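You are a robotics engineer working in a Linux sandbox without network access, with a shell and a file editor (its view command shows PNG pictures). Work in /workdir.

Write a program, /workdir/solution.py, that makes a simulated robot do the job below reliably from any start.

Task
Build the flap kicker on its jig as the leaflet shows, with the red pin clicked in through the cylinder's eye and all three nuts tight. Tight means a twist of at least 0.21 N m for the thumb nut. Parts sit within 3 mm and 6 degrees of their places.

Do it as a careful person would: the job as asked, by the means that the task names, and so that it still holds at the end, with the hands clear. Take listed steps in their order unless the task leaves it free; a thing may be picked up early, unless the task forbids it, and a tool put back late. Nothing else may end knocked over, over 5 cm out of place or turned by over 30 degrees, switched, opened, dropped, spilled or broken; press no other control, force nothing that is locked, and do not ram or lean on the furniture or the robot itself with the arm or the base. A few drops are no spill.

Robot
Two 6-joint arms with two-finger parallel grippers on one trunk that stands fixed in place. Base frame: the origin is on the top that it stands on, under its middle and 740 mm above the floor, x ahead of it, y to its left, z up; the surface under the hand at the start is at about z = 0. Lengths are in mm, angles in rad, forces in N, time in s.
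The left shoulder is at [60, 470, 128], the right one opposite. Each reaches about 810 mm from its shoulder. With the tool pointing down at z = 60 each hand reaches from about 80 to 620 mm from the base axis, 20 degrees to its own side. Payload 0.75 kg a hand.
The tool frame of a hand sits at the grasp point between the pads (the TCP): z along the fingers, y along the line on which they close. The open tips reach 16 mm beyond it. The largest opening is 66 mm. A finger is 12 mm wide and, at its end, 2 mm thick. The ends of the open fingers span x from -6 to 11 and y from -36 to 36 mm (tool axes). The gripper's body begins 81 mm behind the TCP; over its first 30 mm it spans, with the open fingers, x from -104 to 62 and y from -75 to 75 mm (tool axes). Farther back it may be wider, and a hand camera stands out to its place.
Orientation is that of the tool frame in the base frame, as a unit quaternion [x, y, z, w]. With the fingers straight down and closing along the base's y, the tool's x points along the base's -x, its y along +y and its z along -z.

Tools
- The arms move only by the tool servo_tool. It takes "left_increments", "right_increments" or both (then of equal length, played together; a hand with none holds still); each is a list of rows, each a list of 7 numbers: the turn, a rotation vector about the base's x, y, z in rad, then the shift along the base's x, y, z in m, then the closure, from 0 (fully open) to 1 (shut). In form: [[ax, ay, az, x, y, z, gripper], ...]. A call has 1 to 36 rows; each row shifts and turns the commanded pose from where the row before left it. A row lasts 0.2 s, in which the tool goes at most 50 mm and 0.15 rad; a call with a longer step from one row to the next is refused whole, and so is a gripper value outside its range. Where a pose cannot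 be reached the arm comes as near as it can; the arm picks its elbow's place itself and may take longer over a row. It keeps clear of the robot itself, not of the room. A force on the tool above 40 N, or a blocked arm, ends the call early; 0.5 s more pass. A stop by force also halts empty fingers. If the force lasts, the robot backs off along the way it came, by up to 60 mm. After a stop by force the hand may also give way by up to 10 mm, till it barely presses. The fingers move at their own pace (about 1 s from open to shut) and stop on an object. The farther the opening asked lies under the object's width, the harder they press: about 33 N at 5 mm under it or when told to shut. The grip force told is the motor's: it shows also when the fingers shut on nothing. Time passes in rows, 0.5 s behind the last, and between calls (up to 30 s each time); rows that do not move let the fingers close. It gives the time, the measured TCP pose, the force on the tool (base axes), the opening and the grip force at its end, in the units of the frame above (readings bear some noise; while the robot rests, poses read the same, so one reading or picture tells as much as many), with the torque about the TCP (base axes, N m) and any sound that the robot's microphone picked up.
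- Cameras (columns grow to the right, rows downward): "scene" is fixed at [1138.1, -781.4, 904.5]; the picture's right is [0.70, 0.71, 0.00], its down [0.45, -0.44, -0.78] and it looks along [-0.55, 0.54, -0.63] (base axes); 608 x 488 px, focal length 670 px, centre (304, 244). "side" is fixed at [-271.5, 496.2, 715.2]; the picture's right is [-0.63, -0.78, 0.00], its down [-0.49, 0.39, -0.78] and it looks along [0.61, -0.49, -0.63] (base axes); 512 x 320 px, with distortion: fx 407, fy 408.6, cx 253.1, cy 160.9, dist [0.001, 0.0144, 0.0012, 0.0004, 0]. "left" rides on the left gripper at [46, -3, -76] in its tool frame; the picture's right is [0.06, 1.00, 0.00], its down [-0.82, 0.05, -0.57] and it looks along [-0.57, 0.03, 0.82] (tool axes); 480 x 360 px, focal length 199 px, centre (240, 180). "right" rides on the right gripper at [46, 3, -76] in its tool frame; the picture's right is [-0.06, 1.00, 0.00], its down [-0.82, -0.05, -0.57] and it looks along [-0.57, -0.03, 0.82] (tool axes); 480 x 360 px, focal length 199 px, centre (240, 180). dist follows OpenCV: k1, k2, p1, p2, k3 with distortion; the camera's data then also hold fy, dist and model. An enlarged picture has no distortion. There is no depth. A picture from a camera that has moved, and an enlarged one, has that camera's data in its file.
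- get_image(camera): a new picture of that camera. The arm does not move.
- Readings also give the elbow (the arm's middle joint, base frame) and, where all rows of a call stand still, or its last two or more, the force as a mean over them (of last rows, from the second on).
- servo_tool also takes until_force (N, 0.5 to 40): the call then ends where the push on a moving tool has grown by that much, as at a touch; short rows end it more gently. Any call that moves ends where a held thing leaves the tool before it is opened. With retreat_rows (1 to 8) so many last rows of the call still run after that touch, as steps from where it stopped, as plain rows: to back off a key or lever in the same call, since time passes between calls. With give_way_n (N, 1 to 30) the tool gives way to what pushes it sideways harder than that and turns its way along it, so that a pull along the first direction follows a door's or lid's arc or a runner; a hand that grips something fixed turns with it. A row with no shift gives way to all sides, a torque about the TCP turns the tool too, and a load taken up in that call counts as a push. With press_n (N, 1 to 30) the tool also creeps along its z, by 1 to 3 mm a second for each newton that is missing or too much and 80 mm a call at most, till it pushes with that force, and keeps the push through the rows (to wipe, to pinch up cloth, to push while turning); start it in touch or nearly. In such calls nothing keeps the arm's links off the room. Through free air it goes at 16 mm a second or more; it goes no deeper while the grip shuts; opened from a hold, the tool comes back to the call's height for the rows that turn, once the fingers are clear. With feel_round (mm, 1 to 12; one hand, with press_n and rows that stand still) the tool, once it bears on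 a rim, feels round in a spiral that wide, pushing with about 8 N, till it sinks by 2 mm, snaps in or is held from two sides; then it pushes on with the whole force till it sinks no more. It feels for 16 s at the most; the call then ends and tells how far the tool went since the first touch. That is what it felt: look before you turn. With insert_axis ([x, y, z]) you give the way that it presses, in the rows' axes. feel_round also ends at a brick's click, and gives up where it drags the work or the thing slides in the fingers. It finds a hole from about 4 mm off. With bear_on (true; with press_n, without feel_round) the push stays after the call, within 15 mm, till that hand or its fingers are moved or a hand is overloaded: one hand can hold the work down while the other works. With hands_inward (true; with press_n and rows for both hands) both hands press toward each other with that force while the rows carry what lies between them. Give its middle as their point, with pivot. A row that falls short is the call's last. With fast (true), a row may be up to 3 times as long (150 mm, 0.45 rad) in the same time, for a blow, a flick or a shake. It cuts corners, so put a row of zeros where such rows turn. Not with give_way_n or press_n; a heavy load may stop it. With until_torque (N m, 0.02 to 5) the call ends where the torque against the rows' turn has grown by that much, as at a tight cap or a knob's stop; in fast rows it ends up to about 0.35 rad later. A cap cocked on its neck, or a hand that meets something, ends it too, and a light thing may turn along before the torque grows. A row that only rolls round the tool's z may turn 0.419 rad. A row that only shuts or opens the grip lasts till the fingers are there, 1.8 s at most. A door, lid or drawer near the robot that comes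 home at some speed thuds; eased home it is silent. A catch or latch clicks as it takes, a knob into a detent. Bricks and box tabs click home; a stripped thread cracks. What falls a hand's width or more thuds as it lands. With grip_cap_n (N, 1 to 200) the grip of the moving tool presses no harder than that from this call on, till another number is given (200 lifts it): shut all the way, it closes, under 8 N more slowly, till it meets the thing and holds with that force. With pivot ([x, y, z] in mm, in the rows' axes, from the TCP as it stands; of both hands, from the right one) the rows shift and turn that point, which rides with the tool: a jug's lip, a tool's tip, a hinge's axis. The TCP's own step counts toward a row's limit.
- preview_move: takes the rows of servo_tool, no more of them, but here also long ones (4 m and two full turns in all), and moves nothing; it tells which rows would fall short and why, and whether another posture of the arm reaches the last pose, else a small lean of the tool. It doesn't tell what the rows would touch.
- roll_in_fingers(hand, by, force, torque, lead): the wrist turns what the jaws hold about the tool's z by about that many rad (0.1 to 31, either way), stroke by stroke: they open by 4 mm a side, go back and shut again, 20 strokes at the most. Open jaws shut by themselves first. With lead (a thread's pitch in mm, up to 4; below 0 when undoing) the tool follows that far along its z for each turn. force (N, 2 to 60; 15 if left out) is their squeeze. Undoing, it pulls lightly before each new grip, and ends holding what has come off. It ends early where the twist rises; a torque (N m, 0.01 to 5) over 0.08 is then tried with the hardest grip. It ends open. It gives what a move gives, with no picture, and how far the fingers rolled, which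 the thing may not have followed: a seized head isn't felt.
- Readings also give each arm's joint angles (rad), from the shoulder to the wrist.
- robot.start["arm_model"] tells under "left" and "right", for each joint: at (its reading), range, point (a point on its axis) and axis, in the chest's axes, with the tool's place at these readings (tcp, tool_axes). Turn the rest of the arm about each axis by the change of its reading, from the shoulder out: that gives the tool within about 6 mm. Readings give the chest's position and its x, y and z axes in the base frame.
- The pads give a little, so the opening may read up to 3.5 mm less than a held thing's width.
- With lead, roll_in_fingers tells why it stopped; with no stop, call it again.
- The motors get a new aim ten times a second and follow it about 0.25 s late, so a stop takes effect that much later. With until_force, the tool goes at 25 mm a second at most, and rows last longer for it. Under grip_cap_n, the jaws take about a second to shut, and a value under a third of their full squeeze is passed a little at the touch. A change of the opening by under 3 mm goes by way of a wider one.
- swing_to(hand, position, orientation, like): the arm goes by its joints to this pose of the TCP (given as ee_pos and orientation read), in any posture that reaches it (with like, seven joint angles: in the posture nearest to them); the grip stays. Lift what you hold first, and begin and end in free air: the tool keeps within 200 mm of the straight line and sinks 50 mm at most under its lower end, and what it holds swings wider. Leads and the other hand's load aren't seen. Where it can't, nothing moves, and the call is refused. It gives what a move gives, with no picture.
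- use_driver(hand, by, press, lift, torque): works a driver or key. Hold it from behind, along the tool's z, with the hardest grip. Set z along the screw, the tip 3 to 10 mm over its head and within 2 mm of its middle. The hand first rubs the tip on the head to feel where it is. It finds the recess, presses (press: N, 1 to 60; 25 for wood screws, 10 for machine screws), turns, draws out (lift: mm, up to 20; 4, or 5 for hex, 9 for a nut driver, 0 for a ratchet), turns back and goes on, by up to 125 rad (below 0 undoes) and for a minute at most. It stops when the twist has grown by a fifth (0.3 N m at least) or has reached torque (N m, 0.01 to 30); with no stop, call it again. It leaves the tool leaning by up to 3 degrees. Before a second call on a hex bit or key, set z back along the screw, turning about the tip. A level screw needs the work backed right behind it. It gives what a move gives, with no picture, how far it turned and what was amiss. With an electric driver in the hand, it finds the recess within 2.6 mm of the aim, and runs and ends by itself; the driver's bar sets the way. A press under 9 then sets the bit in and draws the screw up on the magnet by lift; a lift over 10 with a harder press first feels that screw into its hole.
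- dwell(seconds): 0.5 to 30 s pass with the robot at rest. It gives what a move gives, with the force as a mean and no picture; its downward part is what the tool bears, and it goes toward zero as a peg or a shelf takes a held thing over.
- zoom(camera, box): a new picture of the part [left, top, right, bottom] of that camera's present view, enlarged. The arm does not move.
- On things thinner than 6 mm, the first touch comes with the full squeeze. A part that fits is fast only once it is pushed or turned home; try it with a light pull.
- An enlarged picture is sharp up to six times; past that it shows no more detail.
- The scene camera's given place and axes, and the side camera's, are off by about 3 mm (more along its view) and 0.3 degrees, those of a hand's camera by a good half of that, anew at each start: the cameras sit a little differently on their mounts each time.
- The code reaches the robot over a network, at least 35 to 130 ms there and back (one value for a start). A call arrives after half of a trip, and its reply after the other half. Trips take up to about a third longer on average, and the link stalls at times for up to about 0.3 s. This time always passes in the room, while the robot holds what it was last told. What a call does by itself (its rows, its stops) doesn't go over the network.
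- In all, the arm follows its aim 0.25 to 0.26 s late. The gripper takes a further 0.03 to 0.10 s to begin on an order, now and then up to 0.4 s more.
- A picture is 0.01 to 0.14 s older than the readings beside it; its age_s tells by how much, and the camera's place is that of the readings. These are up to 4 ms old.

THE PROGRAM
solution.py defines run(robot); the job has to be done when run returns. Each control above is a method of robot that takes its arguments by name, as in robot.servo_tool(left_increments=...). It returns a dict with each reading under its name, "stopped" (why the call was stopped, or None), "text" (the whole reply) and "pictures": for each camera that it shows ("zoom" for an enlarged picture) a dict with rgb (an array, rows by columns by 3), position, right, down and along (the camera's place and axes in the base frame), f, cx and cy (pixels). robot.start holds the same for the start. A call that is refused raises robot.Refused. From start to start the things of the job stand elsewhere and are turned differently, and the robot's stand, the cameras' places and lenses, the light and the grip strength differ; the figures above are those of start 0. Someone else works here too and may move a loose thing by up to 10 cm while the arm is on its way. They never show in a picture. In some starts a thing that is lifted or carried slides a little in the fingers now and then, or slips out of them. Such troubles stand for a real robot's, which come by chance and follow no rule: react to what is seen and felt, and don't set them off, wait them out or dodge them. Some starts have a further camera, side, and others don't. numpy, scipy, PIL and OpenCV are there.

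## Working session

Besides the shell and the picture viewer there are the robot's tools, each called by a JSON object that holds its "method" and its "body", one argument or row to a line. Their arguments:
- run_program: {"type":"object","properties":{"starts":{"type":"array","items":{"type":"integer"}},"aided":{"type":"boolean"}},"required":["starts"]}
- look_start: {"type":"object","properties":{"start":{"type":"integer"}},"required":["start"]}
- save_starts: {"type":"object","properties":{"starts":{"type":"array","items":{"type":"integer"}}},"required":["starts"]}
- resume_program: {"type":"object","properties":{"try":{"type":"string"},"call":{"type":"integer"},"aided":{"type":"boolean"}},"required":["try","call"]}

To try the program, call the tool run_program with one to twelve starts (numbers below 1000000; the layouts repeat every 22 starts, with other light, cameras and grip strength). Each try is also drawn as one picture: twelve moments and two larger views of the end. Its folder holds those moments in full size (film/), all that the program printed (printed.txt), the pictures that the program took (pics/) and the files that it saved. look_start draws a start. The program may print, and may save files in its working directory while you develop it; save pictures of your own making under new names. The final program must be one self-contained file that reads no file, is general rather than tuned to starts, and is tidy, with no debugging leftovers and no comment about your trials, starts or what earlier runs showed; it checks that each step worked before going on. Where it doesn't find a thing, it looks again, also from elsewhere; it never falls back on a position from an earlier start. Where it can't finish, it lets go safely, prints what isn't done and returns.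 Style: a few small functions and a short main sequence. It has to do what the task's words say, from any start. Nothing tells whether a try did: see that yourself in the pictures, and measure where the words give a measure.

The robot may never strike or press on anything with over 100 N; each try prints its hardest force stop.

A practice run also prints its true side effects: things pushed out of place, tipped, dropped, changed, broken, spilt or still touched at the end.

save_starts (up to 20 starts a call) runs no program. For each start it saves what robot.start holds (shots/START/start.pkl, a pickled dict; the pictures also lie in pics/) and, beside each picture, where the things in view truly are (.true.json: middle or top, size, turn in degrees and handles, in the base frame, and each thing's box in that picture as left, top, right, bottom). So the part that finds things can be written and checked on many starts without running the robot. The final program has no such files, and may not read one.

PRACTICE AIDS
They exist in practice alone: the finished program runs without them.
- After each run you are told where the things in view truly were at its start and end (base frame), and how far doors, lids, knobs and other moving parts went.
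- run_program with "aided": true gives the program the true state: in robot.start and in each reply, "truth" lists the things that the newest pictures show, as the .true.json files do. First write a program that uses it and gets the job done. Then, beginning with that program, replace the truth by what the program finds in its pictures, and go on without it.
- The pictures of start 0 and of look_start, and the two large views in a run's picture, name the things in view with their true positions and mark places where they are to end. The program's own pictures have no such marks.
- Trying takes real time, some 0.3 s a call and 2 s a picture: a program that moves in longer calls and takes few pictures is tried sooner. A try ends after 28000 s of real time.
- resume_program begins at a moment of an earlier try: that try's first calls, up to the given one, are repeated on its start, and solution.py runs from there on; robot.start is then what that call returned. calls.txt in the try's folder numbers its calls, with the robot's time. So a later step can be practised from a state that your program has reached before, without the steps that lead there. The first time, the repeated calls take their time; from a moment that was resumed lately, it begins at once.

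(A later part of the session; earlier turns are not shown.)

```bash
cd /workdir; ls; ls src dev; wc -l src/*
```

```text
dev
pics
runs
shots
solution.py
src
start0
dev:
__pycache__
ba.py
ba_init.py
ba_out.pkl
ba_pts.py
ba_run.py
build.sh
cal0.pkl
calib_d.py
ed.py
geo.py
harness.py
jigs.pkl
jigsearch_g.py
kin.py
lab.py
leaflet_mosaic.png
lg.sh
lib0.py
load.py
m.py
main.py
meas.py
meas2.py
meas3.py
mont.py
res.sh
resume.py
spy.py
sum.sh
t_bolt.py
t_det.py
t_det2.py
t_found.py
t_j.py
t_j2.py
t_j3.py
t_loose.py
t_mos.py
t_plan.py
t_play.py
t_play2.py
t_play3.py
t_stop.py
t_survey.py
t_tw.py
truth.py
v0.py
whole.py

src:
10_geometry.py
20_shapes.py
30_arm.py
40_vision.py
50_plan.py
60_calib.py
65_parts.py
70_world.py
75_grips.py
78_look.py
80_handling.py
85_fasten.py
90_run.py
  155 src/10_geometry.py
  205 src/20_shapes.py
  173 src/30_arm.py
  197 src/40_vision.py
  125 src/50_plan.py
   73 src/60_calib.py
  100 src/65_parts.py
   89 src/70_world.py
   67 src/75_grips.py
  119 src/78_look.py
  124 src/80_handling.py
   96 src/85_fasten.py
   34 src/90_run.py
 1557 total
```

```bash
cd /workdir; cat src/0*.py src/10_geometry.py src/20_shapes.py src/30_arm.py
```

```text
"""Builds the flap kicker on its jig with two arms and their hand cameras.

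Lengths are in mm, angles in rad. Poses are 4 x 4 matrices in the jig's frame: its origin lies on
the table under the knee of the lower plate, x points away from the robot and z up.
"""
import itertools
from collections import namedtuple
from contextlib import suppress

import cv2
import numpy as np
from numpy.linalg import inv, norm
from scipy.optimize import least_squares
from scipy.spatial import ConvexHull
from scipy.spatial.transform import Rotation

X, Y, Z = range(3)
DEGREE = np.pi / 180


class Trouble(Exception):
    """A step has not worked."""


# ---------------------------------------------------------------- geometry

def shift(x=0, y=0, z=0):
    T = np.eye(4)
    T[:3, 3] = x, y, z
    return T


def turn(axis, angle):
    """A turn about one axis, or a stack of them for an array of angles."""
    T = np.tile(np.eye(4), np.shape(angle) + (1, 1))
    i, j = (axis + 1) % 3, (axis + 2) % 3
    T[..., i, i] = T[..., j, j] = np.cos(angle)
    T[..., j, i], T[..., i, j] = np.sin(angle), -np.sin(angle)
    return T


def above(T, *heights):
    return [shift(z=height) @ T for height in heights]


def to_vector(T):
    return np.r_[Rotation.from_matrix(T[:3, :3]).as_rotvec(), T[:3, 3]]


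def to_pose(vector):
    T = shift(*vector[3:])
    T[:3, :3] = Rotation.from_rotvec(vector[:3]).as_matrix()
    return T


def carry(T, points):
    """The points moved by a pose, or by each of a stack of poses."""
    moved = np.atleast_2d(points) @ np.swapaxes(T[..., :3, :3], -1, -2) + T[..., None, :3, 3]
    return moved[..., 0, :] if np.ndim(points) == 1 else moved


def circle(radius, count=16):
    angles = (np.arange(count) + 0.5) * 2 * np.pi / count
    return radius * np.c_[np.cos(angles), np.sin(angles)]


def rectangle(x0, x1, y0, y1, chamfer=0):
    c = chamfer
    if not c:
        return np.array([(x0, y0), (x1, y0), (x1, y1), (x0, y1)], float)
    return np.array([(x0 + c, y0), (x1 - c, y0), (x1, y0 + c), (x1, y1 - c),
                     (x1 - c, y1), (x0 + c, y1), (x0, y1 - c), (x0, y0 + c)], float)


def at_height(xy, z):
    return np.c_[xy, np.full(len(xy), z)]


def segment(a, b, pitch):
    """Points along a line, each followed by the line's direction."""
    a, b = np.array(a, float), np.array(b, float)
    count = max(2, int(norm(b - a) / pitch))
    share = (np.arange(count)[:, None] + 0.5) / count
    return np.c_[a + share * (b - a), np.tile((b - a) / norm(b - a), (count, 1))]


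class Shape:
    """A rigid thing: its sharp edges, its round sides, its convex solids and its coloured spots."""

    def __init__(self, pitch=1.5):
        self.pitch, self.edges, self.spots = pitch, np.zeros((0, 6)), np.zeros((0, 3))
        self.barrels, self.solids, self.planes, self.colours = [], [], [], []

    def line(self, a, b):
        self.edges = np.r_[self.edges, segment(a, b, self.pitch)]

    def outline(self, corners, z, frame=shift()):
        corners = carry(frame, at_height(corners, z))
        for a, b in zip(corners, np.roll(corners, -1, 0)):
            self.line(a, b)

    def rim(self, radius, z, frame=shift()):
        unit = circle(1, max(12, int(2 * np.pi * radius / self.pitch)))
        tangents = at_height(unit[:, ::-1] * [-1, 1], 0) @ frame[:3, :3].T
        self.edges = np.r_[self.edges, np.c_[carry(frame, at_height(radius * unit, z)), tangents]]

    def hull(self, points):
        self.solids.append(np.array(points, float))
        self.planes.append(np.unique(ConvexHull(points).equations.round(6), axis=0))

    def prism(self, corners, z0, z1, frame=shift()):
        self.hull(carry(frame, np.r_[at_height(corners, z0), at_height(corners, z1)]))

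    def barrel(self, radius, z0, z1, frame=shift()):
        self.barrels.append((radius, z0, z1, frame))
        self.prism(circle(radius), z0, z1, frame)

    def paint(self, colour, xy, z, frame=shift()):
        self.spots = np.r_[self.spots, carry(frame, at_height(xy, z))]
        self.colours += [colour] * len(xy)

    def include(self, other, T):
        self.edges = np.r_[self.edges, np.c_[carry(T, other.edges[:, :3]), other.edges[:, 3:] @ T[:3, :3].T]]
        self.barrels += [(*size, T @ frame) for *size, frame in other.barrels]
        for solid in other.solids:
            self.hull(carry(T, solid))

    def contains(self, points, margin):
        return np.any([(points @ planes[:, :3].T + planes[:, 3]).max(1) < margin for planes in self.planes], 0)

    def hides(self, points, eye, margin=-0.4):
        """Which of the points the solids hide from the eye."""
        hidden = np.zeros(len(points), bool)
        for planes in self.planes:
            gap = points @ planes[:, :3].T + planes[:, 3] - margin
            slope = (eye - points) @ planes[:, :3].T + 1e-9
            enters = np.where(slope < 0, -gap / slope, 0).max(1)
            hidden |= enters < np.where(slope > 0, -gap / slope, 1).min(1)
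        return hidden

    def seen_from(self, eye):
        """The edges and outlines that show from the eye."""
        edges = [self.edges]
        for radius, z0, z1, frame in self.barrels:
            x, y, _ = carry(inv(frame), eye)
            spread = np.arccos(radius / max(radius, np.hypot(x, y)))
            for side in turn(Z, np.arctan2(y, x) + np.array([spread, -spread])):
                edges.append(segment(*carry(frame @ side, [(radius, 0, z0), (radius, 0, z1)]), self.pitch))
        edges = np.vstack(edges)
        return edges[~self.hides(edges[:, :3], eye)]

    def corners(self):
        return np.vstack(self.solids)


# ---------------------------------------------------------------- the things of the job

LEFT_LEG = [(28, 0), (82, 138), (76, 150), (50, 150), (36, 138), (-28, 0)]
RIGHT_LEG = [(-28, 0), (26, -138), (40, -150), (66, -150), (72, -138), (28, 0)]
BIG_HOLE, PIN_HOLE, POST = shift(52, 122), shift(12.7, 30.1), shift(147.7, -40.5)
STUDS = [shift(32.3, 76.1), shift(10, -28), shift(45.3, -126)]
DOWELS = [shift(23, -63.9), shift(31.5, -87.9)]
RAM_AXIS = PIN_HOLE @ turn(Z, np.arctan2(*(POST - PIN_HOLE)[[Y, X], 3]))
LOWER_TOP, UPPER_TOP, STUD_TOP = 30, 64, 79.2


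def add_plate(shape, z):
    for height in (z, z + 8):
        shape.outline(LEFT_LEG + RIGHT_LEG[1:-1], height)
    for leg in (LEFT_LEG, RIGHT_LEG):
        shape.prism(leg, z, z + 8)
    along = np.linspace(-135, 135, 28)
    for across in (-14, 14):
        shape.paint("blue", np.c_[across + abs(along) * np.where(along > 0, 0.43, 0.355), along], z + 8)
    shape.pitch = 2
    shape.rim(10.5, z + 8, BIG_HOLE)
    shape.rim(4.5, z + 8, PIN_HOLE)


def jig_shape():
    shape = Shape(4)
    base = rectangle(-25, 175, -170, 170, 12)
    shape.outline(base, 12)
    shape.prism(base, 0, 12)
    add_plate(shape, LOWER_TOP - 8)
    pegs = [(stud, 4, STUD_TOP) for stud in STUDS] + [(dowel, 3, 45.7) for dowel in DOWELS] + [(POST, 4, 52)]
    for frame, radius, top in pegs:
        shape.barrel(radius, 12, top - 1, frame)
        shape.rim(radius - 1, top, frame)
    shape.barrel(6, LOWER_TOP, 55, STUDS[2])
    for x, y in rectangle(-10.5, 160.5, -155, 155):
        shape.prism(circle(4.8, 8), 12, 17, shift(x, y))
    shape.prism(rectangle(59, 73, -15, 15), 12, 29, RAM_AXIS)
    shape.prism(rectangle(116, 132, -13, 13), 12, 29, RAM_AXIS)
    for side in (1, -1):
        shape.prism(rectangle(59, 73, 15 * side, 21 * side), 12, 38, RAM_AXIS)
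    return shape


def plate_shape():
    shape = Shape(4)
    add_plate(shape, 0)
    for stud in STUDS:
        shape.rim(4.5, 8, stud)
    return shape


def tube_shape(radius, bore, height, colour):
    shape = Shape()
    shape.barrel(radius, 0, height)
    for z in (0.2, height - 0.2):
        shape.rim(0.97 * radius, z)
        shape.rim(bore + 0.35, z)
    for z in (0, height):
        shape.paint(colour, circle((radius + bore) / 2), z)
    for z in (0.25 * height, 0.75 * height):
        shape.paint(colour, circle(radius), z)
    return shape


def bush_shape():
    shape = Shape()
    shape.barrel(17, 7, 33)
    shape.barrel(10, 1.6, 38.4)
    shape.prism(circle(8.6), 0, 40)
    for side in (1, -1):
        for radius, z in ((17, 13), (10, 18.4), (8.6, 20), (5.9, 20)):
            shape.rim(radius, 20 + side * z)
        shape.paint("gold", circle(14), 20 + side * 13)
        shape.paint("gold", circle(17), 20 + side * 7)
    return shape


def nut_shape():
    shape = Shape()
    shape.barrel(8.9, 0.5, 5)
    shape.barrel(14.4, 6, 16)
    shape.prism(circle(13), 5, 17)
    shape.prism(circle(8.4), 0, 5)
    for radius, z in ((13.05, 17), (4.6, 16.7), (13.05, 5), (8.6, 0.2), (4.6, 0.3)):
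        shape.rim(radius, z)
    for radius, z in ((9, 17), (14.4, 11), (11, 5)):
        shape.paint("grey", circle(radius), z)
    return shape


def finger_shape():
    """The origin lies between the two holes; the blade points along -y."""
    shape = Shape()
    block = rectangle(-21.7, 21.7, -8.76, 8.76, 2.9)
    blade = np.array([(-3.87, -8.76), (-3.87, -39.1), (-8.65, -50.9), (-19.5, -60.1),
                      (-15.75, -65.5), (-2, -55.5), (3.87, -39.3), (3.87, -8.76)])
    shape.prism(block, 0, 25)
    for k in range(3):
        shape.prism(blade[[k, k + 1, 6 - k, 7 - k]], 0, 25)
    for z in (0, 25):
        shape.outline(block, z)
        for a, b in zip(blade, blade[1:]):
            shape.line([*a, z], [*b, z])
        for x in (-12.7, 12.7):
            shape.rim(3.6, z, shift(x))
        shape.paint("grey", np.c_[np.zeros(8), np.linspace(4, -36, 8)], z)
    for x, y in (*block, *blade[3:5]):
        shape.line((x, y, 0), (x, y, 25))
    for x in (-3.87, 3.87):
        shape.paint("grey", np.c_[np.full(4, x), np.linspace(-14, -36, 4)], 12.5)
    shape.paint("grey", np.c_[np.linspace(-15, 15, 4), np.full(4, -8.76)], 12.5)
    return shape


def cylinder_shape():
    """The origin lies under the rod's eye; the rear eye lies along +x."""
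    shape = Shape(2)
    for eye in (shift(), shift(152.5)):
        shape.barrel(11, 8, 20, eye)
        for radius, z in ((11, 20), (5, 19.6), (11, 8)):
            shape.rim(radius, z, eye)
    for block in (shift(64), shift(129)):
        shape.prism(rectangle(-8, 8, -14, 14), 0, 28, block)
        shape.outline(rectangle(-7.8, 7.8, -13.7, 13.7), 27.7, block)
        shape.outline(rectangle(-7.8, 7.8, -13.7, 13.7), 0.3, block)
        for x, y in rectangle(-7.8, 7.8, -13.7, 13.7):
            shape.line(*carry(block, [(x, y, 0), (x, y, 28)]))
        shape.barrel(5, 28, 34.5, block)
        shape.rim(4.9, 34.5, block)
        shape.paint("blue", circle(2, 8), 35, block)
        shape.paint("blue", circle(5, 8), 32, block)
        shape.paint("dark", rectangle(-4, 4, -10, 10), 28, block)
        shape.paint("dark", rectangle(-4, 4, -14, 14), 14, block)
    lengthwise = shift(z=14) @ turn(Y, np.pi / 2)
    shape.barrel(13, 72, 121, lengthwise)
    shape.barrel(4, 20, 56, lengthwise)
    return shape


def pin_shape():
    """The origin lies under the head; the shaft points along -z."""
    shape = Shape()
    shape.barrel(9, 0.5, 15)
    shape.rim(8.7, 0)
    shape.rim(8.4, 15.8)
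    shape.barrel(4, -39, 0)
    shape.rim(2.2, -45.8)
    shape.prism(circle(2.2), -46, -39)
    for z in (4, 8, 12):
        shape.paint("red", circle(9), z)
    shape.paint("red", circle(5), 16)
    return shape


def block_shape():
    shape = Shape(2)
    top = rectangle(-24.5, 24.5, -24.5, 24.5, 4)
    shape.outline(top, 34)
    shape.rim(4.7, 34)
    shape.prism(top, 0, 34)
    shape.paint("gold", circle(18), 34)
    return shape


def rest_shape():
    """The plywood rest, in the frame of the plate that lies on it."""
    shape = Shape()
    shape.prism(rectangle(-21, 81, -97, 97), -18, -9)
    for side in (1, -1):
        shape.prism(rectangle(-21, 81, 82 * side, 97 * side), -18, 0)
    return shape


def leaflet_shape():
    """The origin lies in the middle of the board's foot."""
    shape = Shape(3)
    shape.line((0, -210, 0), (0, 210, 0))
    for y in (-210, 210):
        shape.line((0, y, 0), (15, y, 30))
    shape.hull([(x, y, z) for x, z in ((1, 0), (195, 0), (140, 268), (133, 268)) for y in (-225, 225)])
    return shape


def robot_shape():
    """The mast and the feet of the arms, in the robot's frame."""
    shape = Shape()
    shape.prism(circle(52), 0, 80)
    shape.prism(circle(28), 0, 900)
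    for side in (1, -1):
        foot = shift(SHOULDER[X], side * SHOULDER[Y])
        shape.prism(circle(108), 0, 25, foot)
        shape.prism(circle(70), 0, 150, foot)
        shape.prism(rectangle(-210, -60, -55, 55), 0, 70, foot)
    return shape


def unseen_shape():
    """Room left for what has not been seen yet: low parts anywhere, the leaflet behind the jig."""
    shape = Shape()
    shape.prism(rectangle(-400, 700, -900, 900), 0, 90)
    shape.prism(rectangle(260, 700, -900, 900), 0, 270)
    return shape


# ---------------------------------------------------------------- arms

SHOULDER, UPPER_ARM, FOREARM, WRIST = (60, 470, 127.9), (59.55, 0, 300), 300, 199.7
LOWEST = np.array([-2.4, -1.2, 0.65, -1.9, 0.3, -2.95])
HIGHEST = np.array([2.4, 1.18, 2.75, 1.9, 2.12, 2.95])
FRICTION = np.array([4, 12, 5, 1.5, 1.2, 5]) / 1000  # how far each joint trails its motor's aim
FULL_OPENING = 66
DOWN = turn(Y, np.pi)
PAD = np.array([3, 0, 11])  # the middle of the fingertips' pads, in the tool's frame


def links(q, side):
    """The frames of the elbow, the wrist and the tool at these joint angles."""
    q = np.moveaxis(q, -1, 0)
    shoulder = shift(*np.multiply(SHOULDER, (1, side, 1))) @ turn(Z, -side * q[0]) @ turn(Y, q[1])
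    elbow = shoulder @ shift(*UPPER_ARM) @ turn(Y, q[2])
    wrist = elbow @ shift(z=FOREARM) @ turn(Z, -side * q[3]) @ turn(Y, q[4])
    return elbow, wrist, wrist @ shift(z=WRIST) @ turn(Z, -side * q[5])


def joints_for(T, side):
    """The joint angles for tool poses. Out of reach, the elbow is stretched past its limit."""
    x, y, z = np.moveaxis(T[..., :3, 3] - WRIST * T[..., :3, 2] - np.multiply(SHOULDER, (1, side, 1)), -1, 0)
    upper, crook = norm(UPPER_ARM), np.arctan2(UPPER_ARM[X], UPPER_ARM[Z])
    bend = np.arccos(np.clip((x * x + y * y + z * z - upper ** 2 - FOREARM ** 2) / (2 * upper * FOREARM), -1, 0.98))
    waist = np.arctan2(y, x)
    rise = np.arctan2(np.hypot(x, y), z) - np.arctan2(FOREARM * np.sin(bend), upper + FOREARM * np.cos(bend))
    M = turn(Y, -rise - bend) @ turn(Z, -waist) @ T
    return np.stack([-side * waist, rise - crook, bend + crook, -side * np.arctan2(M[..., 1, 2], M[..., 0, 2]),
                     np.arccos(np.clip(M[..., 2, 2], -1, 1)), -side * np.arctan2(M[..., 2, 1], -M[..., 2, 0])], -1)


def finger_corners(opening, side):
    """The lower and the upper solid of one gripper finger, in the tool's frame."""
    tip = at_height(rectangle(-1.65, 8.4, 0.3, 1.6), 16.4)
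    middle = at_height(rectangle(-18, 18, 4.6, 21), -28)
    root = at_height(rectangle(-28, 26, 6, 36), -48)
    top = at_height(rectangle(-28, 26, 6, 40), -80)
    place = lambda *rings: (np.vstack(rings) + (0, opening / 2, 0)) * (1, side, 1)
    return place(tip, middle), place(middle, root, top)


def gripper_shape(opening):
    """The fingers, with the edges that the hand's own camera sees against the table."""
    shape = Shape(1.5)
    for side in (1, -1):
        for solid in finger_corners(opening, side):
            shape.hull(solid)
        a, b, c, d, e = (np.array([(8.37, 0.3, 16.39), (-1.65, 0.3, 16.39), (-17.75, 4.69, -30),
                                   (8.37, 1.62, 16.39), (16.6, 19.85, -25)]) + (0, opening / 2, 0)) * (1, side, 1)
        for line in ((a, b), (b, c), (d, e)):
            shape.line(*line)
    return shape


def sag(q):
    """How far ahead of each joint its motor has to aim to bear the arm's weight."""
    elbow, wrist, tool = (T[X, 3] for T in links(q * (0, 1, 1, 1, 1, 1), 1))
    hand, forearm = tool - wrist, wrist - elbow + 0.3 * (tool - wrist)
    return -np.array([0, 53 * (elbow - SHOULDER[X]) + 32 * forearm, 34 * forearm, 0, 40 * hand, 0]) / 1e6


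class Arm:
    """One arm: what it has learned about its own errors, where it is, and how it moves.

    A motor's aim is the wanted angle, plus the sag, a learned bias, and the friction in the joint's heading.
    """

    def __init__(self, robot, name):
        self.robot, self.name, self.side = robot, name, 1 if name == "left" else -1
        self.base, self.offsets, self.bias = shift(-250), np.zeros(6), np.zeros(6)
        self.sounds = ""
        self.read(robot.start)
        self.mount = self.first_mount = inv(self.tool()) @ self.base @ camera_place(robot.start["pictures"][name])
        self.closure, self.parked, self.took = 0.0, False, None
        self.aim, self.heading, self.wanted = self.slack(self.q), np.zeros(6), self.q
        self.reset(self.q)

    def read(self, reply):
        tool = links(np.delete(reply[self.name + "_joint angles"], 2), self.side)[-1]
        tool[:3, 3] = reply[self.name + "_ee_pos"]
        self.q, self.opening = joints_for(tool, self.side), reply[self.name + "_gripper_width"]
        self.reply = reply
        self.sounds += reply.get("heard", "")

    def tool(self, q=None):
        return self.base @ links((self.q if q is None else q) + self.offsets, self.side)[-1]

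    def joints(self, tool):
        return joints_for(inv(self.base) @ tool, self.side) - self.offsets

    def slack(self, q):
        """The aim at which the motors just bear the arm's weight in this posture."""
        return q + sag(q) + self.bias

    def reset(self, q):
        """In free air: sets the motors' aim outright, so that it is known again."""
        tool = links(q + sag(q), self.side)[-1]
        try:
            self.read(self.robot.swing_to(hand=self.name, position=tool[:3, 3].tolist(), like=np.insert(q, 2, 0).tolist(),
                                          orientation=Rotation.from_matrix(tool[:3, :3]).as_quat().tolist()))
        except self.robot.Refused:
            return
        self.aim, self.heading, self.wanted = q + sag(q), np.zeros(6), self.q

    def send(self, aims, **options):
        """Leads the motors' aim through these joint angles."""
        self.parked = False
        for first in range(0, len(aims), 36):
            poses = links(np.vstack([self.aim, aims[first:first + 36]]), self.side)[-1]
            rows = [[*to_vector(b @ inv(a))[:3], *(b - a)[:3, 3] / 1000, self.closure] for a, b in zip(poses, poses[1:])]
            reply = self.robot.servo_tool(**{self.name + "_increments": np.array(rows).tolist()}, **options)
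            self.read(reply)
            self.aim = aims[first:first + 36][-1]
            if reply["stopped"] or "out of reach" in reply["text"]:
                self.aim, self.heading, self.wanted = self.slack(self.q), np.zeros(6), self.q
                raise Trouble(f"the {self.name} arm was stopped: {reply['stopped'] or 'out of reach'}")

    def follow(self, path, learn=0.0, **options):
        """Passes through joint angles, and takes this share of the miss at the end into the bias."""
        aims, last = [], self.q
        for q in path:
            moved = abs(q - last) > 0.0018
            self.heading, last = np.where(moved, np.sign(q - last), self.heading), np.where(moved, q, last)
            aims.append(self.slack(q) + self.heading * FRICTION)
        self.wanted = path[-1]
        self.send(aims, **options)
        self.bias = np.clip(self.bias + learn * (self.wanted - self.q), -0.03, 0.03)

    def go(self, *vias):
        """Moves along straight lines in joint space, easing in and out."""
        knots = np.vstack([self.q, *vias])
        dense = np.vstack([np.linspace(a, b, 20) for a, b in zip(knots, knots[1:])])
        tools = self.tool(dense)
        effort = np.maximum(norm(np.diff(tools[:, :3, 3], axis=0), axis=1) / 34,
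                            norm(np.diff(tools[:, :3, :3], axis=0), axis=(1, 2)) / 0.16)
        done = np.r_[0, np.cumsum(effort + 1e-9)]
        pace = np.ones(int(done[-1]) + 4)
        pace[:2], pace[-2:] = (0.3, 0.7), (0.5, 0.2)
        self.follow(np.stack([np.interp(np.cumsum(pace) / pace.sum() * done[-1], done, q) for q in dense.T], 1), 0.4)

    def glide(self, tool, step=3, learn=0.0, **options):
        """Moves along a straight line to a pose close by, so many mm in each row."""
        start = self.tool(self.wanted)
        way = to_vector(inv(start) @ tool)
        rows = int(max(norm(way[3:]) / step, norm(way[:3]) / 0.04)) + 1
        self.follow([self.joints(start @ to_pose(way * (k + 1) / rows)) for k in range(rows)], learn, **options)

    def approach(self, tools):
        """In free air: passes through poses on one line, and learns from each how far it trails."""
        for k, tool in enumerate(tools):
            self.glide(tool, 3 if k else 8, learn=max(0.4, 0.75 - 0.2 * k))

    def wiggle(self):
        """Circles with the wrist, whose joints have the least friction."""
        angles = np.arange(18)[:, None] * np.pi / 3
        waves = np.cos(angles * (0, 0, 0, 1, 1, 0.6) + (0, 0, 0, 0, np.pi / 2, 0)) * (0, 0, 0, 1, 1, 1.2)
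        self.send([*(self.aim + np.linspace(0.007, 0.018, 18)[:, None] * waves), self.aim])

    def miss(self, tool):
        """How far the fingertips are from where this pose has them."""
        return carry(self.tool(), PAD) - carry(tool, PAD)

    def rise(self, height):
        self.go(np.clip(self.joints(shift(z=height) @ self.tool()), LOWEST - 0.1, HIGHEST + 0.05))

    def grip(self, opening, move=True):
        """Sets the fingers' opening, now or along with the next move."""
        self.closure = float(np.clip(1 - opening / FULL_OPENING, 0, 1))
        if move:
            self.send([self.aim] * 3)

cat: 'src/0*.py': No such file or directory
```

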